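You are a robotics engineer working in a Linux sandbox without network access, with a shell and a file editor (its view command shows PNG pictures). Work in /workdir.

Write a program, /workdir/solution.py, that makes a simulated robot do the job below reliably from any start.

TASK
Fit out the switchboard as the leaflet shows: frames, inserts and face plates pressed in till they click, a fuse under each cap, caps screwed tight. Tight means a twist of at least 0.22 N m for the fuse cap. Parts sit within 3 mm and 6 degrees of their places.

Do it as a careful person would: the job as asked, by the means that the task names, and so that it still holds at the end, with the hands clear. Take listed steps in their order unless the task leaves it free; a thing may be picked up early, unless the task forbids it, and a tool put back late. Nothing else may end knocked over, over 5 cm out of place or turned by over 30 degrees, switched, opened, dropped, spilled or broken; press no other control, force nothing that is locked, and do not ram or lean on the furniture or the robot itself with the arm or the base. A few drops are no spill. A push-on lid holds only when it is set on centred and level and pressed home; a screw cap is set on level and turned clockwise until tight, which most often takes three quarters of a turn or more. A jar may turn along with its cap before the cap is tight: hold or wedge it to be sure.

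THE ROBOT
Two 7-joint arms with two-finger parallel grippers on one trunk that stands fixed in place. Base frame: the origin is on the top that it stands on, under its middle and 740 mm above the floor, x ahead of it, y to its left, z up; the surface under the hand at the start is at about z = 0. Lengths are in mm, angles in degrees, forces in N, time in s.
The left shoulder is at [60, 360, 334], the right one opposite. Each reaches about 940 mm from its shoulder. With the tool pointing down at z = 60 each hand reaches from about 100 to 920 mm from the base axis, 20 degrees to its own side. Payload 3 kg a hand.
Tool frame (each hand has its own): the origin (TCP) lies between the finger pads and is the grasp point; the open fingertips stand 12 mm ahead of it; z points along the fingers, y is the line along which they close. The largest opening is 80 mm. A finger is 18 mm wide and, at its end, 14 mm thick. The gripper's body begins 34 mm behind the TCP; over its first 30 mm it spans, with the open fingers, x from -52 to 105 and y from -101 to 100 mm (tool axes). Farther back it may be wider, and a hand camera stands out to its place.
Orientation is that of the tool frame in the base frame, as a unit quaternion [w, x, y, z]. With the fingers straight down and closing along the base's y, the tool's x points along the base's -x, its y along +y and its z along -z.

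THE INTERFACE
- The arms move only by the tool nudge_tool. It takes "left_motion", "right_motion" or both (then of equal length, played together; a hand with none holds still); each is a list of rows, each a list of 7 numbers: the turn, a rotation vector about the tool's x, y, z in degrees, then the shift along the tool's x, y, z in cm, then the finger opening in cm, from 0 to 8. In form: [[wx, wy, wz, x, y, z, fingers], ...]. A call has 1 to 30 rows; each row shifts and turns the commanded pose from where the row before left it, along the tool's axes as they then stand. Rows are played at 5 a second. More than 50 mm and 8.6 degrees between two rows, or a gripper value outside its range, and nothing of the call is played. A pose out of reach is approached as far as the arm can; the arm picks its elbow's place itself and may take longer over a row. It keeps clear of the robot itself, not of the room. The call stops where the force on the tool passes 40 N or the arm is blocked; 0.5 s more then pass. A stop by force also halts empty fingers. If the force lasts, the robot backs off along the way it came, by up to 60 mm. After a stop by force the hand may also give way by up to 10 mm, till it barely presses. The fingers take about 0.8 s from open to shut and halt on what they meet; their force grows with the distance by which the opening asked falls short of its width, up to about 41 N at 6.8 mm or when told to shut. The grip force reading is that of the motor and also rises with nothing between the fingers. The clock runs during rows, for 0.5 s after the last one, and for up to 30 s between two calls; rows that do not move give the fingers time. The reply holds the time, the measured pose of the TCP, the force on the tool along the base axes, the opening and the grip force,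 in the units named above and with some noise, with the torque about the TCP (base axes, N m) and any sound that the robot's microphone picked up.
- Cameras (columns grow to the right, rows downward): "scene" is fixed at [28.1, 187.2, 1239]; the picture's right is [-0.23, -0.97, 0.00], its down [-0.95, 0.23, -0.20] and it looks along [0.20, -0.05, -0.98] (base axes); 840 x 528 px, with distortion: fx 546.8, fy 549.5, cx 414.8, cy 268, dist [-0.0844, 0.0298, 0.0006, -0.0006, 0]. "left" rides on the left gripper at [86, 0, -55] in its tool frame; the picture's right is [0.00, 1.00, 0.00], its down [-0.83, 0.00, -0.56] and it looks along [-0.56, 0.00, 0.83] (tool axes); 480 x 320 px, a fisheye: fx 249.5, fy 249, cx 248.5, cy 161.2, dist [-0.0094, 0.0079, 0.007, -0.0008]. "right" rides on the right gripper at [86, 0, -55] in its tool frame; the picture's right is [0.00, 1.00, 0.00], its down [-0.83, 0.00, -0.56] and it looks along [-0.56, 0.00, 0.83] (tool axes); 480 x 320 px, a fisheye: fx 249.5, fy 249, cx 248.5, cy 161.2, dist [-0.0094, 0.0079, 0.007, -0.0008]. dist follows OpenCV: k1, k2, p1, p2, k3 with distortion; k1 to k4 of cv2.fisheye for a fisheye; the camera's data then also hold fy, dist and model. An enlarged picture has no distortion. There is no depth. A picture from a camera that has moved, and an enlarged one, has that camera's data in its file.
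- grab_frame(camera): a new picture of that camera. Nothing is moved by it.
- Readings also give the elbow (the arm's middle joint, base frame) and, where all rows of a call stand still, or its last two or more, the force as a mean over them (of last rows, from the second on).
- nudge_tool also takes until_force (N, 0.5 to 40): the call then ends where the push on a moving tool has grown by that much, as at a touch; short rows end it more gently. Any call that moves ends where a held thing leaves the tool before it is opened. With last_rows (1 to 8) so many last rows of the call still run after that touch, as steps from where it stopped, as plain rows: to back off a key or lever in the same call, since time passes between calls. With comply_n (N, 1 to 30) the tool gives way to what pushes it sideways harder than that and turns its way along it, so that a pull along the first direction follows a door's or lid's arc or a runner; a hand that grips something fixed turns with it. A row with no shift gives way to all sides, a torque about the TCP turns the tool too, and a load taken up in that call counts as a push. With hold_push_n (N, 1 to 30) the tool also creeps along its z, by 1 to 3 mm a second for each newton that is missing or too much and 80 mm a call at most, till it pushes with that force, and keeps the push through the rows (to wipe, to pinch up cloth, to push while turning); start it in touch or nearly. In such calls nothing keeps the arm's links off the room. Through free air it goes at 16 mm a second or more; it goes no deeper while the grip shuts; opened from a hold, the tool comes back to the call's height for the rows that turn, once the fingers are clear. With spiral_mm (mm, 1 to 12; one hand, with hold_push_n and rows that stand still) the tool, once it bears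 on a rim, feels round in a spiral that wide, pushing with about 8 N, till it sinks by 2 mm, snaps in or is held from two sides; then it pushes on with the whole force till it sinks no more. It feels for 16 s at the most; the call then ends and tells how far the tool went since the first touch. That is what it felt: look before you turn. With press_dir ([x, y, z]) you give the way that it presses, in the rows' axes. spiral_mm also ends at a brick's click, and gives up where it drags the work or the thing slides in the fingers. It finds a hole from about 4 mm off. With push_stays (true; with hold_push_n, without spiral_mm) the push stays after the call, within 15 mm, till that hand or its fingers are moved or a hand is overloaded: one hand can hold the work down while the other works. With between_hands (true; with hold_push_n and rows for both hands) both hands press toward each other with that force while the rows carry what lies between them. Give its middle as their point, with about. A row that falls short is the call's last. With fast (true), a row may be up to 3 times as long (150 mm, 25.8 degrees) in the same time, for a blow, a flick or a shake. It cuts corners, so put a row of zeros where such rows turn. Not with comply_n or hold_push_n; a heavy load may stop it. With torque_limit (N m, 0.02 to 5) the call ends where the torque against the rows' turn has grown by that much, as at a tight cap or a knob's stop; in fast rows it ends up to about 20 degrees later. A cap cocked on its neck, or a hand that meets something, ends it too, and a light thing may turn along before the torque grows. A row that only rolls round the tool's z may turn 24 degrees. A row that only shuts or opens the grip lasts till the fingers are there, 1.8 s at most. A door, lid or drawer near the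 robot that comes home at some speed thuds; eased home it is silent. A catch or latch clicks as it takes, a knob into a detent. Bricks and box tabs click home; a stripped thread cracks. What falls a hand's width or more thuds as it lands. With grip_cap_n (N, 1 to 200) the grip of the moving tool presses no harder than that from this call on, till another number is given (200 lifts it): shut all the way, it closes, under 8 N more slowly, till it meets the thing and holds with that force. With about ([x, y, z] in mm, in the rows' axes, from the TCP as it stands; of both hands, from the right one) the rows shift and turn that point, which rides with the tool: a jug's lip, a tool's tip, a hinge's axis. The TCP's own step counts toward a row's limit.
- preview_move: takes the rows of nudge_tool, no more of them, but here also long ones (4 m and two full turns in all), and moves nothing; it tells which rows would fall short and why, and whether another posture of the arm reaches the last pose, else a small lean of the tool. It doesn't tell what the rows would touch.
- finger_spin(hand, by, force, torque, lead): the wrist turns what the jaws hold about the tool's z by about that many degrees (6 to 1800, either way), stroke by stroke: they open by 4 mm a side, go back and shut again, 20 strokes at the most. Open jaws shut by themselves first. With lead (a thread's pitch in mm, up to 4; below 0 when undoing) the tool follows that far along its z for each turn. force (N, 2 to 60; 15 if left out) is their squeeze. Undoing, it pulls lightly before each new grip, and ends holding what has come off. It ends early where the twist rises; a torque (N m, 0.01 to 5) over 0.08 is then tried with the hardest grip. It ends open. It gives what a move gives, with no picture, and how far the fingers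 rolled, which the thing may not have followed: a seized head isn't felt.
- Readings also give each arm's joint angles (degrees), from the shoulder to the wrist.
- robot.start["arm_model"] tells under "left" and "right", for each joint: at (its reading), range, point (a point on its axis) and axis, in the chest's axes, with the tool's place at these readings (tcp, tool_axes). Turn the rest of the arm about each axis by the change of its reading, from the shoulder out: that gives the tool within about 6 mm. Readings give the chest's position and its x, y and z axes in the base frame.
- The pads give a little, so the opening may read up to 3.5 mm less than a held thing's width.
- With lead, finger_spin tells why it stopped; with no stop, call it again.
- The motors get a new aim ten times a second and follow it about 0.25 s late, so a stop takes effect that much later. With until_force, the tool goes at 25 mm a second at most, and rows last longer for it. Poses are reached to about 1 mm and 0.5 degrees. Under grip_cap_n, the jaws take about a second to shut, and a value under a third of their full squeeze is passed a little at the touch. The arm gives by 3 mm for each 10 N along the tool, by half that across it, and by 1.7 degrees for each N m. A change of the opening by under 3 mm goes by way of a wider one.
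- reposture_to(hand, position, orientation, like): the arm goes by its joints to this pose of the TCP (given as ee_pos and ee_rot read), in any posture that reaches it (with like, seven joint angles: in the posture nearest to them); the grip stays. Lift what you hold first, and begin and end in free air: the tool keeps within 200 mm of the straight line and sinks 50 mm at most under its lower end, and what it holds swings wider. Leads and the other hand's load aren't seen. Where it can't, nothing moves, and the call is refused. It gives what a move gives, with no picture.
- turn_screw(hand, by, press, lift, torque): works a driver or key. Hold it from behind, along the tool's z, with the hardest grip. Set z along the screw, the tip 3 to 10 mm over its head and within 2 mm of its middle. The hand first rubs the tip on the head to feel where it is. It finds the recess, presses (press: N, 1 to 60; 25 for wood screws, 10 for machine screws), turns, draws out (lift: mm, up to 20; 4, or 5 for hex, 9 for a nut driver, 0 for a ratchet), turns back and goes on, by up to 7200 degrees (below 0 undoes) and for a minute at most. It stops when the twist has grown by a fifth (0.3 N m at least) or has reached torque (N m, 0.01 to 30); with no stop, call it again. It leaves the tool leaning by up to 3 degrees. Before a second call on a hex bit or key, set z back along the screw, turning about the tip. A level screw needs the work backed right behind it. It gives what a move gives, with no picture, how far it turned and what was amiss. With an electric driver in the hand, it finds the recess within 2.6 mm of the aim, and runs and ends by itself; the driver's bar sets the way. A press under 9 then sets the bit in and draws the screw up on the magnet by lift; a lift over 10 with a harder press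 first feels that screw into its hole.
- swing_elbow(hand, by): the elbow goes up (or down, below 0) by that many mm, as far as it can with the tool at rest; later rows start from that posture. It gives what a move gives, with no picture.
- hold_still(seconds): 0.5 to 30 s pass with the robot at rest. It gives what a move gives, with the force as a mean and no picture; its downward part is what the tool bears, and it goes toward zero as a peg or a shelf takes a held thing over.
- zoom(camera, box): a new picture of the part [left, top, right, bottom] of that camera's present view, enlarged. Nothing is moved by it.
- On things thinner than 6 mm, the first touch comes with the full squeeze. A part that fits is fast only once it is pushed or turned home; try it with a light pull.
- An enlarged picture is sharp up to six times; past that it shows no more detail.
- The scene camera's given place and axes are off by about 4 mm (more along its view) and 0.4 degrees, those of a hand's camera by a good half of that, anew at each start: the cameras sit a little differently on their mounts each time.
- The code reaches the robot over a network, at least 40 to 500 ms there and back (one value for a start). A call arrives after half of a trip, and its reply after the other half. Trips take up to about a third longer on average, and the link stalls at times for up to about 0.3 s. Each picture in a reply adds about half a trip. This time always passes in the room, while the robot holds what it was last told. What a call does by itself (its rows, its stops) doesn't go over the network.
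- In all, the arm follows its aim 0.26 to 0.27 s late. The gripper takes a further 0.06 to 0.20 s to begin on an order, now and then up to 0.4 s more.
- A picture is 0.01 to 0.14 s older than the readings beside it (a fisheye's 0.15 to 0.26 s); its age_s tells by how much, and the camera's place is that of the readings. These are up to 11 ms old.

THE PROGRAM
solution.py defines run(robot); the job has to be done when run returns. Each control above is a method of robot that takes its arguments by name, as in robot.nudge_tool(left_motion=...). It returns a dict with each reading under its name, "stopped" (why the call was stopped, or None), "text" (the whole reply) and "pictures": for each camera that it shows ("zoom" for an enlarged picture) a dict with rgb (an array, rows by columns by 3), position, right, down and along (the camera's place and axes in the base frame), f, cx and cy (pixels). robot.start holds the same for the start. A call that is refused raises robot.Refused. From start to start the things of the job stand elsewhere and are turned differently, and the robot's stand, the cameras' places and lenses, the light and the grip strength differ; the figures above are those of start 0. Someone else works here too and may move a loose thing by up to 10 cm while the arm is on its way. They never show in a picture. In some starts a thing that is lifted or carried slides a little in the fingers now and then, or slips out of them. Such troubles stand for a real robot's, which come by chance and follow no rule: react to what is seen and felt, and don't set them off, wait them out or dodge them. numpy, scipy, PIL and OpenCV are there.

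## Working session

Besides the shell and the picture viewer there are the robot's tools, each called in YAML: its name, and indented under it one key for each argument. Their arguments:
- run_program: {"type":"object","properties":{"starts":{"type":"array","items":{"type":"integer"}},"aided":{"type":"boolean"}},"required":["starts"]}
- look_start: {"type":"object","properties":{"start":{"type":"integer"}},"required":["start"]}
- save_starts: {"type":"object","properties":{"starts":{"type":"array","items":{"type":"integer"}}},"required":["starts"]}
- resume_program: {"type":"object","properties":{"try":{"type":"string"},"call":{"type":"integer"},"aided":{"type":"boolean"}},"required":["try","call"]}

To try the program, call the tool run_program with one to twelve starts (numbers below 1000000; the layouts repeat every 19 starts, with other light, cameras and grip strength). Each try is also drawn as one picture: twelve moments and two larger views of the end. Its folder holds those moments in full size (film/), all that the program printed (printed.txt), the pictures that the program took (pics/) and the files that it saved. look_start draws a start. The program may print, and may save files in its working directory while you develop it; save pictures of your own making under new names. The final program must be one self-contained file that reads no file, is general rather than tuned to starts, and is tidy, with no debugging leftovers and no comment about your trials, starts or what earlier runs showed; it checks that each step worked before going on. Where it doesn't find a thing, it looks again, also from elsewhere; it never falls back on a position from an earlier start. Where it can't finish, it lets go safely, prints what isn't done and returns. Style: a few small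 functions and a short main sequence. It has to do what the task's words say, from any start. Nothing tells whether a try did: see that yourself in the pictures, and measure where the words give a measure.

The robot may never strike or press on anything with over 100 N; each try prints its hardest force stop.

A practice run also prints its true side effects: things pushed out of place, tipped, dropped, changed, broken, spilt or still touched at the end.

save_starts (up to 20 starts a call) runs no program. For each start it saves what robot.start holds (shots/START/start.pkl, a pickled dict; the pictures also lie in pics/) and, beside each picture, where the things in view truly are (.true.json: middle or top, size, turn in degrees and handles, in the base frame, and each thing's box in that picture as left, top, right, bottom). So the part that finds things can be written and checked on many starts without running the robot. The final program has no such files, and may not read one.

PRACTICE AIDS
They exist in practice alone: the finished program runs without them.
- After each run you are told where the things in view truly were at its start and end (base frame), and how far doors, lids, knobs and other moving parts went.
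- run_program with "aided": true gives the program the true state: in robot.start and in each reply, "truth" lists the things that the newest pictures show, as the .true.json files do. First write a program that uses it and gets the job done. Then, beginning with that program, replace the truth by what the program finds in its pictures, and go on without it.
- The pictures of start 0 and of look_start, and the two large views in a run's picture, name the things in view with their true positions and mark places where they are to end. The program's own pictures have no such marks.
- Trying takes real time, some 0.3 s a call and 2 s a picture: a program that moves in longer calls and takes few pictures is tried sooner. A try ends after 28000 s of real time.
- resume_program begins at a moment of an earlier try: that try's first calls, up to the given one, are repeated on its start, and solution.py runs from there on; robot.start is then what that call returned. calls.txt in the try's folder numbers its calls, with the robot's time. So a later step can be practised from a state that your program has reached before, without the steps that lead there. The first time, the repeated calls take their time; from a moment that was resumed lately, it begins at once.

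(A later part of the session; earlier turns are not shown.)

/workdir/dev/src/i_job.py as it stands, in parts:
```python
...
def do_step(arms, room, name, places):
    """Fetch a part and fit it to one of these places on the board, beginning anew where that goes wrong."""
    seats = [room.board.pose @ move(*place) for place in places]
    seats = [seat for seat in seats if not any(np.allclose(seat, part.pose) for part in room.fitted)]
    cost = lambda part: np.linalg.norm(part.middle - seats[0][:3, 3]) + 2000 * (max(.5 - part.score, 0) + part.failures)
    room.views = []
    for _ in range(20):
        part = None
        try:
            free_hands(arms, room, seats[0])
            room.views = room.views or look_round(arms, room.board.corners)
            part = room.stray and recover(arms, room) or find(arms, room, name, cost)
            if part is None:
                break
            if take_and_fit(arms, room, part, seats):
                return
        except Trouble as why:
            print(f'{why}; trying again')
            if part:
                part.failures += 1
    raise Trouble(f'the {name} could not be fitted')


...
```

```bash
cd /workdir; ls runs | grep 041; for s in 56 66 69; do echo "== $s"; grep -E "PRINT|INJECT|RECOVER|recovered|UNSURE|locate|Error" runs/041_start$s/log.txt | sed -E 's/ +/ /g; s/; trying again//' | cut -c1-170 | head -60; done
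```

```text
041_start56
041_start63
041_start64
041_start65
041_start66
041_start67
041_start68
041_start69
041_start70
041_start71
== 56
[125 255.9] INJECT [439.6 277.6 120.7]
[127 258.2] PRINT the grey frame slipped out of the fingers
[128 259.6] RECOVER grey frame [434.7 279.7 106.3 0.3 -0.3 71.9]
[146 305.8] locate 464 273 (array([467., 272., 7.]), 'tilt 180') cpu 14 [('grey mou', [466.0, 273.0, 7.0], 180)]
[146 305.8] recovered [ 467.2 271.8 14.2 123.8 -130.3 -0.6] middle [467.16 271.83 7.21]
[166 356.8] set down [ 550. -160. 14. 0. 180. -0.] UNSURE
[166 356.8] RECOVER grey frame [ 550. -160. 14. 0. 180. -0.]
[183 393.5] locate 550 -160 (array([ 551., -160., 7.]), 'tilt 179') cpu 10 [('grey mou', [550.0, -159.0, 7.0], 180)]
[183 393.5] recovered [ 550.8 -160.1 14.3 -0.9 179.7 -1.4] middle [ 550.83 -160.18 7.35]
[200 432.1] set down [ 550. -220. 14. 166.3 68.9 0. ] UNSURE
[200 432.1] RECOVER grey frame [ 550. -220. 14. 166.3 68.9 0. ]
[223 479.8] locate 550 -222 (array([ 551., -221., 7.]), 'tilt 180') cpu 10 [('grey mou', [551.0, -221.0, 7.0], 179)]
[223 479.8] recovered [ 550.8 -221.2 14.5 -68.9 166.1 0.5] middle [ 550.81 -221.19 7.49]
[238 514.8] set down [ 580. -280. 14. -68.9 -166.3 -0. ] UNSURE
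[238 514.8] RECOVER grey frame [ 580. -280. 14. -68.9 -166.3 -0. ]
[259 556.8] locate 580 -281 (array([ 581., -280., 8.]), 'tilt 180') cpu 9 [('grey mou', [581.0, -280.0, 7.0], 180)]
[259 556.8] recovered [ 580.7 -280.3 14.8 68.6 166.3 0.1] middle [ 580.72 -280.28 7.84]
[276 595.9] set down [ 580. -339.7 14. 180. -0. -0. ] UNSURE
[276 595.9] RECOVER grey frame [ 580. -339.7 14. 180. -0. -0. ]
[297 640.4] locate 581 -341 (array([ 580., -341., 8.]), 'tilt 180') cpu 12 [('grey mou', [580.0, -341.0, 7.0], 180)]
[297 640.4] recovered [ 580.1 -340.8 14.7 180. 0.4 0.3] middle [ 580.17 -340.85 7.72]
[316 684.1] set down [ 580. -400.3 14. -0. -180. 0. ] UNSURE
[316 684.1] RECOVER grey frame [ 580. -400.3 14. -0. -180. 0. ]
[339 731.2] locate 580 -401 (array([ 580., -401., 7.]), 'tilt 179') cpu 10 [('grey mou', [579.0, -401.0, 7.0], 180)]
[339 731.2] recovered [ 579.7 -400.7 14.5 179.5 0.3 0.3] middle [ 579.76 -400.81 7.47]
[355 768.6] set down [ 610. -370. 14. 68.9 -166.3 -0. ] UNSURE
[355 768.6] RECOVER grey frame [ 610. -370. 14. 68.9 -166.3 -0. ]
[370 801.6] locate 610 -370 (array([ 611., -370., 8.]), 'tilt 180') cpu 9 [('grey mou', [611.0, -370.0, 7.0], 179)]
[370 801.6] recovered [ 610.7 -370.3 15. -68.9 166.1 0.6] middle [ 610.72 -370.25 8.04]
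[385 834.8] set down [ 579.7 -280.3 14. 166.3 -68.9 -0. ] UNSURE
[385 834.8] RECOVER grey frame [ 579.7 -280.3 14. 166.3 -68.9 -0. ]
[405 873.0] locate 579 -281 (array([ 580., -281., 7.]), 'tilt 179') cpu 10 [('grey mou', [580.0, -281.0, 7.0], 180)]
[405 873.0] recovered [ 580.3 -280.9 14.2 -69. -166. 1. ] middle [ 580.25 -280.94 7.17]
[422 912.8] set down [ 580. -340. 14. 127.3 -127.3 0. ] UNSURE
[422 912.8] RECOVER grey frame [ 580. -340. 14. 127.3 -127.3 0. ]
[440 949.3] locate 581 -342 (array([ 581., -340., 7.]), 'tilt 180') cpu 9 [('grey mou', [580.0, -340.0, 7.0], 180)]
[440 949.3] recovered [ 580.7 -340.4 14.4 127.4 127.1 0.3] middle [ 580.68 -340.4 7.38]
[459 990.0] set down [ 580. -400.2 14. -0. -180. -0. ] UNSURE
[459 990.0] RECOVER grey frame [ 580. -400.2 14. -0. -180. -0. ]
[480 1030.4] locate 581 -402 (array([ 581., -400., 8.]), 'tilt 180') cpu 7 [('grey mou', [580.0, -400.0, 7.0], 180)]
[480 1030.4] recovered [ 580.7 -400.1 14.5 -0.2 -180. 0.2] middle [ 580.74 -400.12 7.51]
[495 1062.3] set down [ 550. -370. 14. 68.9 -166.3 -0. ] UNSURE
[495 1062.3] RECOVER grey frame [ 550. -370. 14. 68.9 -166.3 -0. ]
[515 1101.0] locate 549 -369 (array([ 550., -369., 8.]), 'tilt 180') cpu 8 [('grey mou', [550.0, -369.0, 7.0], 180)]
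[515 1101.0] recovered [ 550. -369.3 14.7 -165.9 -69.2 -0.1] middle [ 550. -369.24 7.72]
[530 1132.1] set down [ 579.7 -280. 14. 127.3 127.3 0. ] UNSURE
[530 1132.1] RECOVER grey frame [ 579.7 -280. 14. 127.3 127.3 0. ]
[550 1170.7] locate 580 -281 (array([ 580., -281., 8.]), 'tilt 180') cpu 8 [('grey mou', [580.0, -280.0, 8.0], 178)]
[550 1170.7] recovered [ 579.8 -280.9 14.9 127.3 127.1 0.5] middle [ 579.84 -280.86 7.93]
[568 1206.5] set down [ 580.5 -340. 14. 127.3 127.3 0. ] UNSURE
[568 1206.5] RECOVER grey frame [ 580.5 -340. 14. 127.3 127.3 0. ]
[589 1247.7] locate 580 -342 (array([ 581., -340., 8.]), 'tilt 180') cpu 8 [('grey mou', [581.0, -339.0, 7.0], 180)]
[589 1247.7] recovered [ 580.9 -339.8 14.7 -126.9 127.4 0.3] middle [ 580.86 -339.72 7.66]
[607 1285.4] set down [ 579.9 -399.9 14. -68.9 166.3 -0. ] UNSURE
[607 1285.4] RECOVER grey frame [ 579.9 -399.9 14. -68.9 166.3 -0. ]
[630 1330.5] locate 578 -402 (array([ 580., -401., 8.]), 'tilt 179') cpu 8 [('grey mou', [580.0, -400.0, 7.0], 180)]
[630 1330.5] recovered [ 579.8 -400.8 14.9 68.3 -166.5 -1.3] middle [ 579.71 -400.71 7.86]
[646 1364.1] set down [ 610. -370. 14. -166.3 68.9 -0. ] UNSURE
[646 1364.1] RECOVER grey frame [ 610. -370. 14. -166.3 68.9 -0. ]
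[664 1400.7] locate 608 -371 (array([ 610., -371., 8.]), 'tilt 180') cpu 10 [('grey mou', [610.0, -370.0, 7.0], 180)]
== 66
[267 515.5] PRINT the socket is not where it was seen
[627 1166.0] INJECT [ 339.4 -242.9 92.2]
[628 1168.1] PRINT the plate slipped out of the fingers
[629 1169.5] RECOVER plate [ 339.7 -242.6 77.6 0. 0.1 0.1]
[646 1206.1] locate 340 -243 (array([ 339., -243., 61.]), 'tilt 5') cpu 9 [('face pla', [339.0, -243.0, 60.0], 6), ('green mo', [340.0, -244.0, 51.0], 0), ('blank in', [3
[646 1206.1] recovered [ 339.2 -243.2 56.2 0.5 -7.6 -179.6] middle [ 339.21 -242.85 60.72]
[668 1259.0] PRINT this plate does not fit
[757 1422.1] INJECT [ 378.8 -334.3 101.7]
[759 1425.0] PRINT the fuse slipped out of the fingers
[760 1426.4] RECOVER fuse [ 378.4 -334.5 66.1 -0.2 0.1 45.1]
[844 1593.5] INJECT [ 77.6 -583.3 78.4]
[846 1596.5] PRINT the fuse slipped out of the fingers
[847 1597.8] RECOVER fuse [ 56.4 -555.5 66.8 42.4 81.2 -38.3]
[861 1627.4] locate -74 -735 (array([ -63., -784., 72.]), 'tilt 142') cpu 12 []
[861 1627.4] recovered [ -71.1 -790.7 86.4 -144.3 31. -32.2] middle [ -62.56 -783.94 72.3 ]
[869 1655.7] PRINT the fuse is not between the fingers
[870 1657.2] RECOVER fuse [ -77. -796.8 86.4 -143.7 36. -33.6]
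[889 1697.5] locate 77 -580 (array([ 75., -578., 5.]), 'tilt 92') cpu 5 [('cartridg', [75.0, -578.0, 6.0], 90)]
[889 1697.5] recovered [ 86.9 -591.4 5.8 -30.3 -90.9 -48.4] middle [ 75.47 -577.73 5.2 ]
[954 1823.7] INJECT [ 492.7 -477.5 90.1]
[956 1826.2] PRINT the cap slipped out of the fingers
[957 1827.7] RECOVER cap [ 492.4 -477.1 66. 1.4 -0.5 7. ]
[974 1860.5] locate 549 -463 (array([ 548., -462., 14.]), 'tilt 179') cpu 7 []
[974 1860.5] recovered [ 548.3 -461.7 28.8 4.7 179.3 -0.1] middle [ 548.47 -461.71 13.81]
[993 1908.6] set down [443.4 35. 15.7 -0. -90. -0. ] UNSURE
[993 1908.6] RECOVER cap [443.4 35. 15.7 -0. -90. -0. ]
[1008 1941.8] locate 440 35 (array([440., 35., 17.]), 'tilt 89') cpu 17 []
[1008 1941.8] recovered [454.7 35.9 17. 74.8 -63.4 -73. ] middle [439.73 35.22 17.22]
[1025 1993.4] set down [460. 9.3 0. -0. 0. -15. ] UNSURE
[1025 1993.4] RECOVER cap [460. 9.3 0. -0. 0. -15. ]
[1040 2022.7] locate 458 10 (array([460., 10., 13.]), 'tilt 179') cpu 16 []
[1040 2022.7] recovered [459.9 10.1 28.4 -82.2 159.2 0.1] middle [460.09 10.2 13.37]
[1059 2074.7] set down [490.1 -25. 30. 173.9 46.6 0. ] UNSURE
[1059 2074.7] RECOVER cap [490.1 -25. 30. 173.9 46.6 0. ]
[1073 2103.1] locate 490 -26 (array([490., -25., 13.]), 'tilt 179') cpu 5 []
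[1073 2103.1] recovered [ 489.8 -25.1 28.3 -77.1 -162.4 -0.7] middle [489.78 -24.97 13.26]
[1089 2136.1] set down [ 520. 4.9 30. -46.6 -173.9 0. ] UNSURE
[1089 2136.1] RECOVER cap [ 520. 4.9 30. -46.6 -173.9 0. ]
[1104 2166.7] locate 519 4 (array([520., 4., 13.]), 'tilt 179') cpu 17 []
[1104 2166.7] recovered [520.1 4.2 28.3 123.4 130.9 0.9] middle [520.22 4.34 13.33]
[1123 2219.2] set down [ 430.1 35.1 30. -142.8 109.6 -0. ] UNSURE
[1123 2219.2] RECOVER cap [ 430.1 35.1 30. -142.8 109.6 -0. ]
[1137 2247.0] locate 429 35 (array([430., 36., 13.]), 'tilt 179') cpu 18 []
[1137 2247.0] recovered [ 430.1 35.7 28.2 8.4 -179.5 0.7] middle [429.99 35.6 13.22]
[1153 2293.8] set down [ 460. 4.9 30. -155.9 -90. 0. ] UNSURE
[1153 2293.8] RECOVER cap [ 460. 4.9 30. -155.9 -90. 0. ]
[1168 2323.3] locate 459 6 (array([460., 7., 13.]), 'tilt 180') cpu 17 []
[1168 2323.3] recovered [ 459.6 6.7 28.4 -165.7 -70.1 -0.2] middle [459.61 6.71 13.36]
[1185 2378.5] set down [481.1 43.9 15.7 100.8 -41.8 100.8] UNSURE
[1185 2378.5] RECOVER cap [481.1 43.9 15.7 100.8 -41.8 100.8]
[1201 2412.7] locate 478 41 (array([479., 41., 17.]), 'tilt 88') cpu 19 []
[1201 2412.7] recovered [490. 30.6 16.2 -15.1 -90.8 -53.1] middle [479.08 40.79 16.83]
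[1252 2580.5] PRINT the right arm fell short of a pose
[1253 2581.5] RECOVER cap [ 378. -335.4 34. 0. 0. 90. ]
[1254 2583.3] PRINT the right arm was stopped: stopped (right hand): the force on the tool passed its limit at 49 N (the readings are from after the stop); the commanded 
[1255 2585.1] RECOVER cap [ 378. -335.4 34. 0. 0. 90. ]
[1256 2586.6] PRINT the right arm was stopped: stopped (right hand): the force on the tool passed its limit at 40 N (the readings are from after the stop); the commanded 
[1257 2588.0] RECOVER cap [ 378. -335.4 34. 0. 0. 90. ]
[1258 2590.2] PRINT the right arm was stopped: stopped (right hand): the force on the tool passed its limit at 58 N (the readings are from after the stop); the commanded 
[1259 2591.6] RECOVER cap [ 378. -335.4 34. 0. 0. 90. ]
== 69
[127 242.7] PRINT the grey frame slipped out of the fingers
[128 243.9] RECOVER grey frame [313.1 561.3 70.3 6. -7.2 -76. ]
[143 276.8] locate 148 621 (array([150., 624., 7.]), 'tilt 1') cpu 12 [('grey mou', [149.0, 624.0, 7.0], 0)]
[143 276.8] recovered [149.7 623.9 0. -1.7 0.6 163.2] middle [149.61 624.01 7.02]
[204 406.6] PRINT the green frame slipped out of the fingers
[205 407.9] RECOVER green frame [ 83.2 223.8 66.1 -0.2 -0.3 80.8]
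[229 457.7] locate 79 216 (array([ 80., 216., 7.]), 'tilt 0') cpu 10 [('green mo', [79.0, 216.0, 7.0], 0)]
[229 457.7] recovered [ 79.7 216.1 -0. -0.2 0.3 -100.5] middle [ 79.71 216.04 6.96]
[241 502.3] PRINT the green frame slipped out of the fingers
[242 503.6] RECOVER green frame [ 194.6 133.5 103.8 -3.1 -2.7 -119.7]
[261 545.1] locate 146 93 (array([147., 91., 7.]), 'tilt 0') cpu 11 [('green mo', [146.0, 91.0, 7.0], 0)]
[261 545.1] recovered [146.9 91.4 -0.1 0.3 -0.3 -19.5] middle [146.86 91.32 6.87]
[407 791.3] INJECT [265.6 278.7 118.3]
[409 793.7] PRINT the socket slipped out of the fingers
[410 795.1] RECOVER socket [ 266.9 278.8 94. -0. -0. -179.9]
[428 834.3] locate 144 232 (array([148., 235., 11.]), 'tilt 86') cpu 6 [('socket i', [147.0, 234.0, 11.0], 83)]
[428 834.3] recovered [159.6 231. 9.9 -13. -85.2 -14.9] middle [147.7 234.83 10.78]
[436 868.3] PRINT the left arm fell short of a pose
[437 869.6] RECOVER socket [159.6 231. 9.9 -13. -85.2 -14.9]
[453 901.2] locate 147 232 (array([148., 234., 11.]), 'tilt 84') cpu 6 [('socket i', [147.0, 234.0, 11.0], 83)]
[453 901.2] recovered [ 159.5 230.1 9.4 -111.6 16.4 123.2] middle [147.58 233.76 10.67]
[457 928.3] PRINT the left arm fell short of a pose
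[458 929.5] RECOVER socket [ 159.5 230.1 9.4 -111.6 16.4 123.2]
[476 962.4] locate 144 233 (array([147., 235., 11.]), 'tilt 84') cpu 10 [('socket i', [147.0, 234.0, 11.0], 83)]
[476 962.4] recovered [159. 230.8 9.6 -13. -82.9 -13.7] middle [147.15 234.51 10.99]
[482 992.9] PRINT the left arm fell short of a pose
[483 994.1] RECOVER socket [159. 230.8 9.6 -13. -82.9 -13.7]
[499 1025.5] locate 146 230 (array([148., 234., 10.]), 'tilt 85') cpu 5 [('socket i', [147.0, 234.0, 11.0], 83)]
[499 1025.5] recovered [159.6 229.8 9. -11.5 -84.5 -15.5] middle [147.75 233.52 10.12]
[503 1049.4] PRINT the left arm fell short of a pose
[504 1050.5] RECOVER socket [159.6 229.8 9. -11.5 -84.5 -15.5]
[522 1083.5] locate 147 233 (array([147., 234., 10.]), 'tilt 85') cpu 5 [('socket i', [147.0, 234.0, 11.0], 83)]
[522 1083.5] recovered [ 159.3 230.5 9.1 -112. 18.5 123.7] middle [147.49 234.23 10.33]
[526 1107.8] PRINT the left arm fell short of a pose
[527 1109.0] RECOVER socket [ 159.3 230.5 9.1 -112. 18.5 123.7]
[544 1141.9] locate 146 231 (array([148., 234., 10.]), 'tilt 84') cpu 11 [('socket i', [147.0, 234.0, 11.0], 83)]
[544 1141.9] recovered [159.4 230.1 9. -12.1 -83.8 -15.8] middle [147.56 233.93 10.28]
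[551 1175.1] PRINT the left arm fell short of a pose
[552 1176.3] RECOVER socket [159.4 230.1 9. -12.1 -83.8 -15.8]
[568 1207.4] locate 144 231 (array([148., 234., 11.]), 'tilt 85') cpu 6 [('socket i', [147.0, 234.0, 11.0], 83)]
[568 1207.4] recovered [159.6 230.3 9.7 -12.6 -83.9 -14.7] middle [147.71 234.05 10.92]
[576 1239.9] PRINT the left arm fell short of a pose
[577 1241.1] RECOVER socket [159.6 230.3 9.7 -12.6 -83.9 -14.7]
[593 1273.5] locate 147 231 (array([148., 234., 11.]), 'tilt 85') cpu 6 [('socket i', [147.0, 234.0, 11.0], 83)]
[593 1273.5] recovered [ 159.4 229.9 9.7 -112. 18.3 123. ] middle [147.52 233.67 10.81]
[597 1299.3] PRINT the left arm fell short of a pose
[598 1300.3] RECOVER socket [ 159.4 229.9 9.7 -112. 18.3 123. ]
[615 1334.1] locate 146 232 (array([147., 234., 11.]), 'tilt 83') cpu 6 [('socket i', [147.0, 234.0, 11.0], 83)]
[615 1334.1] recovered [159. 230.1 9.2 -12.6 -82.4 -14.4] middle [147.2 233.86 10.73]
[620 1362.8] PRINT the left arm fell short of a pose
[621 1364.0] RECOVER socket [159. 230.1 9.2 -12.6 -82.4 -14.4]
[637 1397.1] locate 147 232 (array([147., 234., 10.]), 'tilt 84') cpu 7 [('socket i', [147.0, 234.0, 11.0], 83)]
[637 1397.1] recovered [159.3 230. 9.2 -13.2 -83.7 -13.4] middle [147.38 233.73 10.46]
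[642 1426.7] PRINT the left arm fell short of a pose
[643 1428.0] RECOVER socket [159.3 230. 9.2 -13.2 -83.7 -13.4]
[661 1462.5] locate 145 232 (array([148., 234., 11.]), 'tilt 85') cpu 7 [('socket i', [147.0, 234.0, 11.0], 83)]
[661 1462.5] recovered [159.6 230. 9.5 -12.3 -84.9 -15.1] middle [147.68 233.81 10.51]
[666 1498.3] PRINT the left arm fell short of a pose
[667 1499.6] RECOVER socket [159.6 230. 9.5 -12.3 -84.9 -15.1]
[683 1530.8] locate 145 233 (array([148., 234., 11.]), 'tilt 85') cpu 6 [('socket i', [147.0, 234.0, 11.0], 83)]
```

```bash
cd /workdir; dev/log 041_start66 757 800 | cut -c1-170; echo ...; dev/log 041_start66 1201 1262 | cut -c1-200; dev/log 041_start66 1262 1400 "look|RECOVER|PRINT the right"| cut -c1-150 | head -30
```

```text
757 measure fuse [-0.04 -0.24 0. 0. -0.01 0.] sup 0.62
757 seat [-0.6 -0.13 0. 0. -0. -0.01] level 59.4
757 INJECT [378.8 -334.3 101.7]
759 PRINT the fuse slipped out of the fingers; trying again
760 RECOVER fuse [378.4 -334.5 66.1 -0.2 0.1 45.1]
770 rough 340 -203 3 []
777 rough 378 -334 3 []
779 found fuse [470. -163. 0. 0. 0. 0.] score 0.84 [-0.27 -0.06 0.65 0.77 nan]
779 grasp right cost 6 w 12 24 ready z [0. 0. -1.] hover 55 [27. 13. -2. 146. 1. 22. 85.] cpu 1.6
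782 measure fuse [0.25 0.48 -0. -0. -0. -0.] sup 0.71
784 nudge_ r until_=5 [469.9, -162.1, 36.5] F [-1.1, 0.0, 0.9] w 23.9 
790 measure fuse [-0.48 -0.2 0. 0.01 -0.01 0.] sup 0.64
790 seat [-0.1 -0.55 -0. 0.01 0. 0.16] level 59.7
792 nudge_ r until_=5 rel [-0.3 0.1 25.1] F [-0.7, -0.4, 0.1] w 11.1 
793 repost r rel [-0.3 0.1 25.3] F [-0.1, -0.6, -0.3] w 11.1 
794 repost r rel [-0.4 -0.1 20.1] F [0.4, 0.1, 0.0] w 11.1 
795 nudge_ r until_=8 rel [0.6 0.4 0.] F [-1.4, 0.0, 1.3] w 11.1 row 15: F changed by as much as wa
796 nudge_ r rel [0.6 0.4 -0.1] F [0.0, 0.1, -0.1] w 19.0 
800 nudge_ r until_=6 rel [1.3 -0.2 12.6] F [0.1, -0.1, 0.5] w 0.2 row 19: F changed by as much as wa
800 touch fuse 0.0 
800 STEP fuse (-38, -178.1, 24) rss 543
...
1201 locate 478 41 (array([479., 41., 17.]), 'tilt 88') cpu 19 []
1201 recovered [490. 30.6 16.2 -15.1 -90.8 -53.1] middle [479.08 40.79 16.83]
1201 grasp right cost 30 w 34 46 STAGE z [0.52 -0.57 -0.64] hover 55 [82. 42. -28. 108. -37. 55. -54.] cpu 4.3
1204 measure cap [0.3 -1.04 -0. -0. -0. -0.64] sup 0.59
1206 nudge_ r until_=5 [474.0, 46.3, 25.3] F [0.0, 0.2, 0.0] w 45.9 
1209 plan down cpu 2.5 [41. 48. 7. 82. -4. 85. -176.]
1213 measure cap [-1.6 -0.57 -0. 0. 0. -0.01] sup 0.71
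1215 nudge_ r until_=4 [465.0, 70.1, 29.7] F [0.8, -0.3, -0.7] w 33.1 
1216 nudge_ r until_=3 [463.8, 69.5, 24.7] F [-0.1, -0.1, 0.5] w 33.1 row 9: F changed by as much as was
1218 set down [460.4 65.4 0. 0. -0. 15.] 
1222 found cap [374. -589. 0. 0. 0. 0.] score 0.68 [0.26 0.32 -0.47 -0.01 nan]
1222 grasp right cost 6 w 34 46 ready z [0. -0. -1.] hover 55 [-21. 8. -13. 158. 7. 15. 49.] cpu 1.4
1225 measure cap [0.01 0.66 0. 0. -0. 0.] sup 0.66
1227 nudge_ r until_=5 [374.6, -587.9, 24.2] F [0.3, 0.0, -0.3] w 46.1 
1233 measure cap [-0.89 -0.21 -0. -0.01 -0.03 0.] sup 0.58
1233 seat [-0.55 0.18 0.01 0.01 0.01 -0.08] level 57.9
1235 nudge_ r until_=5 rel [-0.2 -0.3 15.8] F [0.0, 0.1, -0.4] w 33.3 
1236 repost r rel [-0. 0. 14.4] F [-0.1, 1.1, -0.1] w 33.3 
1237 repost r rel [-0. -0.2 9.9] F [1.1, 1.1, -0.5] w 33.3 
1238 nudge_ r until_=8 rel [-0.6 -0.5 6.] F [-0.9, -1.2, 0.7] w 33.3 row 4: F changed by as much as was
1239 nudge_ r rel [-0.2 0.6 6.] F [-0.3, 1.4, 0.4] w 41.5 
1243 nudge_ r until_=6 rel [-0. -0.4 24.5] F [-0.2, -0.6, 1.6] w 8.8 row 7: F changed by as much as was
1243 touch cap 6.1 
1247 nudge_ r until_=5 rel [-0.3 0.7 8.6] F [-0.7, 0.2, -0.2] w 43.8 
1248 repost r rel [0.1 0.3 6.6] F [0.6, -0.6, -0.7] w 43.8 
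1249 finger r by=1249.6836987898373 rel [-0.3 -0.6 4.4] F [0.9, -0.2, -0.7] w 51.3 fingers rolled: 506.0 strokes: 8
1250 nudge_ r rel [-0.1 -0.8 7.4] F [0.6, -0.6, -0.2] w 51.3 right hand out of reach, approached as far as the arm can: row 1 (row 1: joint 7 at its end (1 is at the shoulder); short by 11.0
1251 nudge_ r rel [-0.1 -0.8 7.4] F [-0.8, -0.4, -0.4] w 33.2 
1251 REFUSED reposture_to it found no way there; nothing moved [array([106.6, 58.9, -78. , 161.3, 90.6, 57.1, 118.9])] [106.6 58.9 -78. 161.3 90.6 57.1 118.9] [377.98 -335.4 89.79]
1252 nudge_ r rel [-0.1 -0.7 7.4] F [-2.6, -0.9, 0.9] w 33.2 
1252 PRINT the right arm fell short of a pose; trying again
1253 nudge_ r rel [-0.1 -0.8 7.4] F [-5.0, -1.4, -14.2] w 33.2 right hand out of reach, approached as far as the arm can: row 1 (row 1: joint 7 at its end (1 is at the shoulder); short by 14
1253 RECOVER cap [378. -335.4 34. 0. 0. 90.]
1254 repost r [357.7, -342.3, 58.0] F [-22.7, -16.0, -4.1] w 21.6 stopped: F passed its limit at 49 
1254 PRINT the right arm was stopped: stopped (right hand): the force on the tool passed its limit at 49 N (the readings are from after the stop); the commanded pose is now the measured one;
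1255 nudge_ r [353.6, -343.9, 68.5] F [0.4, -0.4, -2.9] w 8.2 row 3: the held thing left the too
1255 RECOVER cap [378. -335.4 34. 0. 0. 90.]
1256 repost r [352.1, -340.5, 60.9] F [0.4, 0.0, 0.8] w 8.2 stopped: F passed its limit at 40 
1256 PRINT the right arm was stopped: stopped (right hand): the force on the tool passed its limit at 40 N (the readings are from after the stop); the commanded pose is now the measured one;
1257 RECOVER cap [378. -335.4 34. 0. 0. 90.]
1258 repost r [350.2, -293.6, 70.3] F [0.1, -6.9, 4.5] w 7.3 stopped: F passed its limit at 58 
1258 PRINT the right arm was stopped: stopped (right hand): the force on the tool passed its limit at 58 N (the readings are from after the stop); the commanded pose is now the measured one;
1259 RECOVER cap [378. -335.4 34. 0. 0. 90.]
1270 rough 340 -203 3 [377. -337. 49.]
1278 locate 377 -337 (array([378., -335., 49.]), 'tilt 178') cpu 6 [('cartridg', [378.0, -336.0, 42.0], 0)]
1278 recovered [378. -335.2 64.3 -152.7 -92.7 -2.3] middle [378.11 -334.74 49.33]
1278 grasp left cost 55 w 34 46 STAGE z [-0.02 -0.09 -1.] hover 55 [62. 52. 5. 74. -0. 50. -38.] cpu 2.6
1282 measure cap [0.16 0.39 0. -0. 0. -1.08] sup 0.64
1284 nudge_ l until_=5 [378.0, -334.8, 52.1] F [0.9, -0.7, 0.0] w 46.1 
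1287 nudge_ l [378.8, -331.9, 56.6] F [-0.2, -1.0, -0.2] w 32.2 row 3: F passed its limit at 42 N 
1288 nudge_ l [378.9, -331.8, 56.7] F [-0.7, -0.3, 0.9] w 32.2 row 3: F passed its limit at 42 N 
1288 plan down cpu 3.8 [-11. 30. 31. 131. 81. 36. 31.]
1289 repost l [396.7, -306.9, 55.2] F [3.7, 1.1, -0.1] w 0.0 stopped: F passed its limit at 41 heard: pop
1290 PRINT the cap slipped out of the fingers; trying again
1300 rough 340 -203 3 [378. -334. 50.]
1308 locate 378 -334 (array([378., -335., 49.]), 'tilt 178') cpu 20 [('cartridg', [378.0, -336.0, 42.0], 0)]
1308 recovered [378. -335.5 64.2 -111.4 -140.4 -2.7] middle [378.11 -335. 49.22]
1308 grasp left cost 55 w 34 46 STAGE z [-0.03 -0.09 -1.] hover 55 [61. 53. 5. 73. -1. 50. -42.] cpu 1.6
1312 measure cap [0.04 0.39 -0. 0. -0. -6.62] sup 0.62
1314 nudge_ l until_=5 [379.0, -334.4, 52.1] F [0.7, 0.1, 1.0] w 46.1 
1317 nudge_ l [379.4, -332.5, 56.9] F [0.4, 0.8, 0.7] w 33.5 row 3: F passed its limit at 40 N 
1318 nudge_ l [379.6, -332.1, 57.3] F [0.8, -0.8, -0.7] w 33.6 row 3: F passed its limit at 41 N 
1318 plan down cpu 9.0 [-3. 37. 17. 112. 36. 68. 34.]
1319 repost l [418.0, -291.1, 53.9] F [0.1, 1.0, -0.3] w 0.1 stopped: F passed its limit at 43 
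1320 PRINT the cap slipped out of the fingers; trying again
1330 rough 340 -203 3 [379. -334. 49.]
1338 locate 379 -334 (array([378., -335., 49.]), 'tilt 178') cpu 7 [('cartridg', [378.0, -336.0, 42.0], 0)]
1338 recovered [378.3 -335.3 64.1 -177.2 19.2 0.3] middle [378.31 -334.88 49.1]
1338 grasp left cost 55 w 34 46 STAGE z [0.01 -0.1 -0.99] hover 55 [61. 52. 5. 75. -2. 48. -22.] cpu 3.2
1342 measure cap [-0.68 0.27 0. -0. 0. -7.91] sup 0.65
1344 nudge_ l until_=5 [377.4, -333.9, 51.1] F [-0.2, 0.4, 0.3] w 45.8 
1347 nudge_ l [378.4, -331.0, 56.8] F [-0.2, 0.3, -0.8] w 32.9 row 3: F passed its limit at 46 N 
1348 nudge_ l [378.4, -330.9, 56.9] F [1.0, -0.9, -0.2] w 32.7 row 3: F passed its limit at 50 N 
```

```bash
cd /workdir; dev/log 041_start69 428 437 | cut -c1-250;  dev/log 041_start69 453 458 | cut -c1-250; dev/log 041_start66 974 1060 "look|nudge" | cut -c1-170
```

```text
428 locate 144 232 (array([148., 235., 11.]), 'tilt 86') cpu 6 [('socket i', [147.0, 234.0, 11.0], 83)]
428 recovered [159.6 231. 9.9 -13. -85.2 -14.9] middle [147.7 234.83 10.78]
428 grasp left cost 84 w 45 57 STAGE z [-0.31 0.11 -0.94] hover 27.5 [-11. 36. 66. 163. 127. -28. -90.] cpu 11.7
431 route left 30 NONE cpu 1.2 [-0.3 -19.8 0.1 99.7 0.3 85.3 -0.2] [-10.88 36.38 65.77 163.18 127.36 -27.83 -90.5] [2.2 -20.1 -1.7 100.2 -0.7 84.7 0.8] None
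434 REFUSED reposture_to it found no way there; nothing moved [array([-23.3, 25.5, 86.4, 164. , 126.2, -26.8, -83.8])] [-10.88 36.38 65.77 163.18 127.36 -27.83 -90.5] [141.53 236.46 50.94]
435 REFUSED reposture_to it found no way there; nothing moved [array([-14.9, 28.5, 73.4, 162.5, 131.5, -25.7, -92.7])] [-10.88 36.38 65.77 163.18 127.36 -27.83 -90.5] [141.53 236.46 50.94]
436 nudge_ l [159.7, 220.5, 64.3] F [0.5, -0.3, -0.8] w 57.1 left hand out of reach, approached as far as the arm can: row 2 (row 2: the arm would meet the robot's body; short by 4.0 mm and 
436 PRINT the left arm fell short of a pose; trying again
437 RECOVER socket [159.6 231. 9.9 -13. -85.2 -14.9]
453 locate 147 232 (array([148., 234., 11.]), 'tilt 84') cpu 6 [('socket i', [147.0, 234.0, 11.0], 83)]
453 recovered [159.5 230.1 9.4 -111.6 16.4 123.2] middle [147.58 233.76 10.67]
453 grasp left cost 84 w 45 57 STAGE z [-0.09 0.04 -1.] hover 27.5 [65. 10. -30. 169. -139. -10. -23.] cpu 11.2
456 REFUSED reposture_to it found no way there; nothing moved [array([57.4, -1.8, -14.5, 166.7, -128.7, -18.4, -20.])] [64.71 10.11 -30.01 169.4 -139.24 -9.77 -23.] [141.38 235.33 54.69]
457 nudge_ l [140.6, 223.1, 64.2] F [-0.2, 0.8, -0.7] w 57.1 left hand out of reach, approached as far as the arm can: row 15 (row 15: the arm would meet the robot's body; short by 6.0 mm an
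457 PRINT the left arm fell short of a pose; trying again
458 nudge_ l [142.5, 222.7, 94.6] F [0.1, 0.6, -0.5] w 57.1 left hand out of reach, approached as far as the arm can: row 2 (row 2: joint 5 at its end (1 is at the shoulder); short by 5.0 mm
458 RECOVER socket [159.5 230.1 9.4 -111.6 16.4 123.2]
974 locate 549 -463 (array([548., -462., 14.]), 'tilt 179') cpu 7 []
974 recovered [548.3 -461.7 28.8 4.7 179.3 -0.1] middle [548.47 -461.71 13.81]
974 grasp right cost 57 w 34 40 STAGE z [0.27 -0.01 -0.96] hover 55 [-20. 21. 8. 146. 2. -2. -12.] cpu 2.1
979 measure cap [-0.13 -0.49 0. 0. 0. -4.01] sup 0.66
984 plan down cpu 8.5 [21. 47. 18. 93. 17. 85. 31.]
988 measure cap [-1.52 0.36 -0. -0. -0.01 0.] sup 0.63
993 set down [443.4 35. 15.7 -0. -90. -0.] UNSURE
993 RECOVER cap [443.4 35. 15.7 -0. -90. -0.]
1001 rough 428 35 3 [440. 35. 18.]
1008 locate 440 35 (array([440., 35., 17.]), 'tilt 89') cpu 17 []
1008 recovered [454.7 35.9 17. 74.8 -63.4 -73.] middle [439.73 35.22 17.22]
1008 grasp right cost 36 w 34 46 STAGE z [0.25 -0.12 -0.96] hover 55 [70. 26. -21. 129. -17. 24. 64.] cpu 2.8
1012 measure cap [-0.45 -0.13 -0. 0. -0. 0.18] sup 0.64
1017 plan down cpu 1.3 [64. 50. -12. 86. -23. 94. -29.]
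1020 measure cap [0.37 -0.46 0. -0. -0.02 -0.12] sup 0.62
1025 set down [460. 9.3 0. -0. 0. -15.] UNSURE
1025 RECOVER cap [460. 9.3 0. -0. 0. -15.]
1033 rough 460 9 3 [458. 10. 16.]
1040 locate 458 10 (array([460., 10., 13.]), 'tilt 179') cpu 16 []
1040 recovered [459.9 10.1 28.4 -82.2 159.2 0.1] middle [460.09 10.2 13.37]
1040 grasp right cost 56 w 34 40 STAGE z [-0.11 -0.05 -0.99] hover 55 [40. 27. 2. 123. 2. 36. 16.] cpu 1.6
1046 measure cap [-0.35 0.03 -0. 0. 0. 3.99] sup 0.56
1051 plan down cpu 1.6 [37. 25. 1. 131. -14. 19. -130.]
1054 measure cap [-0.09 0.18 -0. -0. -0.01 -0.] sup 0.55
1059 set down [490.1 -25. 30. 173.9 46.6 0.] UNSURE
1059 RECOVER cap [490.1 -25. 30. 173.9 46.6 0.]
```

```bash
cd /workdir; grep -n -B3 -A28 "def screw" dev/src_036/*.py | cut -d- -f3- | cut -c1-170 | head -70; grep -h "finger" runs/04[01]_*/log.txt | sed -E 's/ +/ /g; s/by=([0-9-]+)\.[0-9]+/\1/; s/the twist at the wrist rose to the/T/' | grep -v PRINT | cut -d']' -f2- | cut -c1-140
```

```text
    return arm.clicked


dev/src_036/i_job.py:96:def screw_tight(arm, cap, height):
    """Screw a cap down from this height; True if it got tight, and low on its neck. If not, it is undone."""
    tool = squared_up(arm, cap)
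    arm.go(move(z=height) @ tool)
    if any(arm.spin(1800) for _ in range(4)) and arm.tool[2, 3] - tool[2, 3] < 2.5:
        return True
    arm.spin(-1440)
    return False


def install(arm, room, seat):
    """Fit the load to the board, or else take it out again."""
    seen = put_in(arm, room, seat)
    load, tool, width = arm.load, arm.tool, arm.width
    part = let_go(arm)
    height, part.pose = part.pose[2, 3] - seen[2, 3], seen
    if part.kind == 'fuse' or (screw_tight(arm, part, height) if part.round else arm.clicked or press_home(arm, part)):
        room.fitted.append(replace(part, pose=seat))
        return arm.rise(HOVER)
    arm.grip(width + 8)
    arm.glide(tool, 2., until_force=6)
    arm.load = load
    arm.grip(0)
    raise Trouble(f'the {part.name} does not hold')


def do_step(arms, room, name, seat):
    """Fetch a part and fit it, beginning anew where that goes wrong. Of parts that look alike, only one may click."""
    misfits, refused = [], False
 finger l 1193 rel [ 1. -1.5 0.5] F [-0.6, 0.4, 0.9] w 50.8 T fingers rolled: 1051.0 strokes: 8
 finger l 1211 rel [ 0.6 -2. -0.4] F [-0.2, -0.9, -0.5] w 51.1 T fingers rolled: 1081.0 strokes: 8
 finger r 1266 rel [-0.1 0.3 1.6] F [-0.2, -0.3, -0.1] w 51.0 fingers rolled: 1070.0 strokes: 7
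 finger r 168 rel [ 0.5 -0.4 1.2] F [0.0, -1.0, 0.2] w 51.3 T fingers rolled: 115.0 strokes: 4
 finger l 1209 rel [-1. 0.1 0.4] F [-0.8, 0.1, -0.4] w 51.3 fingers rolled: 1060.0 strokes: 7
 finger l 183 rel [-1.1 0.5 0.1] F [-0.7, 0.1, 0.0] w 51.0 T fingers rolled: 31.0 strokes: 2
 finger l 1195 rel [-0.5 0.4 -1.2] F [-0.4, 0.3, 0.1] w 51.0 fingers rolled: 1090.0 strokes: 7
 finger l 151 rel [-1. -0.2 0.4] F [0.8, 0.1, 1.1] w 50.7 T fingers rolled: 1.0 strokes: 2
 finger l 1232 rel [ 0.7 -1. 0.7] F [-1.4, 0.4, 0.4] w 51.3 T fingers rolled: 1061.0 strokes: 8
 finger l 1188 rel [-1.4 1. 0.8] F [-0.2, 0.2, 0.1] w 50.8 fingers rolled: 1060.0 strokes: 7
 finger l 180 rel [-1. 1.1 1.1] F [-0.1, 0.2, 0.4] w 50.8 T fingers rolled: 42.0 strokes: 2
 finger r 1204 rel [-0.7 0.1 -0.1] F [0.0, -1.0, 0.8] w 51.5 fingers rolled: 1020.0 strokes: 7
 finger r 214 rel [-0.6 0.5 -0.6] F [-0.2, -0.1, -0.1] w 50.9 T fingers rolled: 70.0 strokes: 3
 finger l 1227 rel [-0.9 -0.2 -0. ] F [0.2, -0.8, -0.1] w 51.0 fingers rolled: 1040.0 strokes: 7
 finger l 183 rel [-0.4 1.6 -0.5] F [0.7, -0.1, -0.4] w 51.2 T fingers rolled: 41.0 strokes: 2
 finger l 1230 rel [-0.5 1.1 -0.5] F [0.7, 0.0, 0.1] w 51.1 fingers rolled: 1050.0 strokes: 7
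 finger l 204 rel [-1.2 0.6 -0.9] F [-0.7, 0.1, 0.0] w 50.4 T fingers rolled: 63.0 strokes: 3
 finger l 1223 rel [ 0.6 -1.4 0.6] F [0.4, 0.7, -0.2] w 51.4 fingers rolled: 1000.0 strokes: 7
 finger l 215 rel [ 0.2 -1.4 -0.1] F [-0.2, -0.7, -0.5] w 51.5 T fingers rolled: 87.0 strokes: 3
 finger r 1223 rel [-0.2 -0.8 1.7] F [0.3, 0.3, 0.9] w 51.3 fingers rolled: 1010.0 strokes: 7
 finger r 233 rel [-0.2 -0.8 0.7] F [0.2, -0.6, -0.1] w 51.9 T fingers rolled: 92.0 strokes: 3
 finger l 1226 rel [-0.5 0.2 -1.3] F [1.2, 0.4, 0.6] w 51.4 T fingers rolled: 1050.0 strokes: 8
 finger r 1229 rel [-0.3 1.5 -0.2] F [-0.5, 0.4, 0.4] w 51.3 fingers rolled: 1060.0 strokes: 7
 finger r 131 rel [-0.4 1.5 -1.2] F [0.2, 0.4, 0.0] w 51.3 T fingers rolled: 47.0 strokes: 2
 finger r 1239 rel [ 0.8 0.4 -1.8] F [0.2, -0.1, -0.7] w 51.0 fingers rolled: 1090.0 strokes: 7
 finger r 159 rel [ 0.6 -0.1 2.3] F [0.2, 0.8, -0.1] w 51.5 fingers rolled: 159.0 strokes: 3
 finger r 159 rel [ 0.9 -0.2 -0.2] F [0.3, 0.4, 0.1] w 51.8 T fingers rolled: 60.0 strokes: 4
 finger l 1224 rel [ 1.1 -0.5 -0.2] F [0.8, -0.4, -0.8] w 52.0 T fingers rolled: 1061.0 strokes: 8
 finger l 1226 rel [-0.5 -1.4 0.4] F [-0.2, -0.1, 0.0] w 50.7 fingers rolled: 1040.0 strokes: 7
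 finger l 182 rel [-0.9 -2.4 0.3] F [0.6, 0.6, -0.1] w 50.8 T fingers rolled: 52.0 strokes: 2
 finger l 1226 rel [-0.2 -1.5 0.9] F [0.6, -0.4, -0.2] w 51.5 T fingers rolled: 1051.0 strokes: 8
 finger l 1263 rel [1.9 0.4 1.6] F [-0.5, 0.2, -0.7] w 50.7 fingers rolled: 1040.0 strokes: 7
 finger l 201 rel [ 1.6 0.4 -0.7] F [-0.7, -1.4, -0.2] w 51.6 T fingers rolled: 41.0 strokes: 2
 finger l 1246 rel [ 1.3 -0.1 0.9] F [-0.3, -0.2, 0.4] w 50.5 fingers rolled: 1050.0 strokes: 7
 finger l 202 rel [1.4 0.1 1.5] F [0.4, 0.7, -0.3] w 50.8 T fingers rolled: 41.0 strokes: 2
 finger l 1246 rel [0.5 0.2 0.4] F [0.5, 0.2, -0.8] w 50.9 fingers rolled: 1040.0 strokes: 7
 finger l 202 rel [ 0.8 -0. 0.4] F [0.5, 0.1, 0.5] w 50.9 T fingers rolled: 41.0 strokes: 2
 finger l 1229 rel [ 0.1 0.4 -0.2] F [-0.5, 0.1, -0.5] w 51.7 fingers rolled: 1050.0 strokes: 7
 finger l 203 rel [ 0. -0.1 0.7] F [-0.5, 0.0, 0.0] w 52.4 T fingers rolled: 41.0 strokes: 2
 finger r 1249 rel [-0.3 -0.6 4.4] F [0.9, -0.2, -0.7] w 51.3 fingers rolled: 506.0 strokes: 8
 finger l 1208 rel [ 1. -0. 0.3] F [0.3, -0.2, -0.8] w 51.5 fingers rolled: 1040.0 strokes: 7
 finger l 164 rel [-0.9 -2.9 0.4] F [-0.7, -0.2, 0.6] w 52.1 fingers rolled: 164.0 strokes: 3
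 finger l 164 rel [ 1.7 0.6 -0.4] F [-0.4, 1.1, -0.3] w 51.6 T fingers rolled: 1.0 strokes: 2
 finger r 1204 rel [-0.1 -0.4 0.3] F [-1.0, -1.1, -0.1] w 51.3 fingers rolled: 1050.0 strokes: 7
 finger r 160 rel [-0.1 0. -0.2] F [0.5, -0.1, -0.3] w 51.3 T fingers rolled: 41.0 strokes: 2
 finger l 1229 rel [-1.6 0.5 0.8] F [-0.1, 0.0, 0.2] w 51.5 fingers rolled: 1040.0 strokes: 7
 finger l 203 rel [-1.2 0.7 0.9] F [0.8, -0.3, 0.2] w 51.6 T fingers rolled: 86.0 strokes: 3
 finger r 1243 rel [-0.7 0.7 0.6] F [0.7, 0.0, 0.4] w 50.4 fingers rolled: 1050.0 strokes: 7
 finger r 181 rel [-0.6 0.1 -0.6] F [0.2, -0.7, 0.6] w 51.4 T fingers rolled: 41.0 strokes: 2
 finger r 1225 rel [-0.8 0. -0. ] F [0.1, -0.7, -0.2] w 51.4 fingers rolled: 1090.0 strokes: 7
 finger r 145 rel [-1.2 0.8 -0.7] F [0.2, -0.5, -0.2] w 51.3 T fingers rolled: 31.0 strokes: 2
 finger l 1204 rel [-1.2 1. 0.6] F [-0.9, -0.2, 0.0] w 51.0 fingers rolled: 990.0 strokes: 7
 finger l 250 rel [-1.9 1.3 0.2] F [1.6, 0.3, 0.2] w 50.6 T fingers rolled: 127.0 strokes: 3
 finger l 1211 rel [-0.7 -0.3 0.3] F [-0.1, -0.7, 0.6] w 51.3 fingers rolled: 1070.0 strokes: 7
 finger l 167 rel [-0.4 -0.1 -0.7] F [1.2, 0.0, -0.9] w 51.2 T fingers rolled: 38.0 strokes: 2
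 finger r 1205 rel [0.2 1.1 0.6] F [0.1, 0.1, -0.1] w 50.8 fingers rolled: 980.0 strokes: 6
 finger r 251 rel [ 0.4 1.2 -0. ] F [-0.7, -0.8, -0.1] w 50.5 T fingers rolled: 110.0 strokes: 3
```

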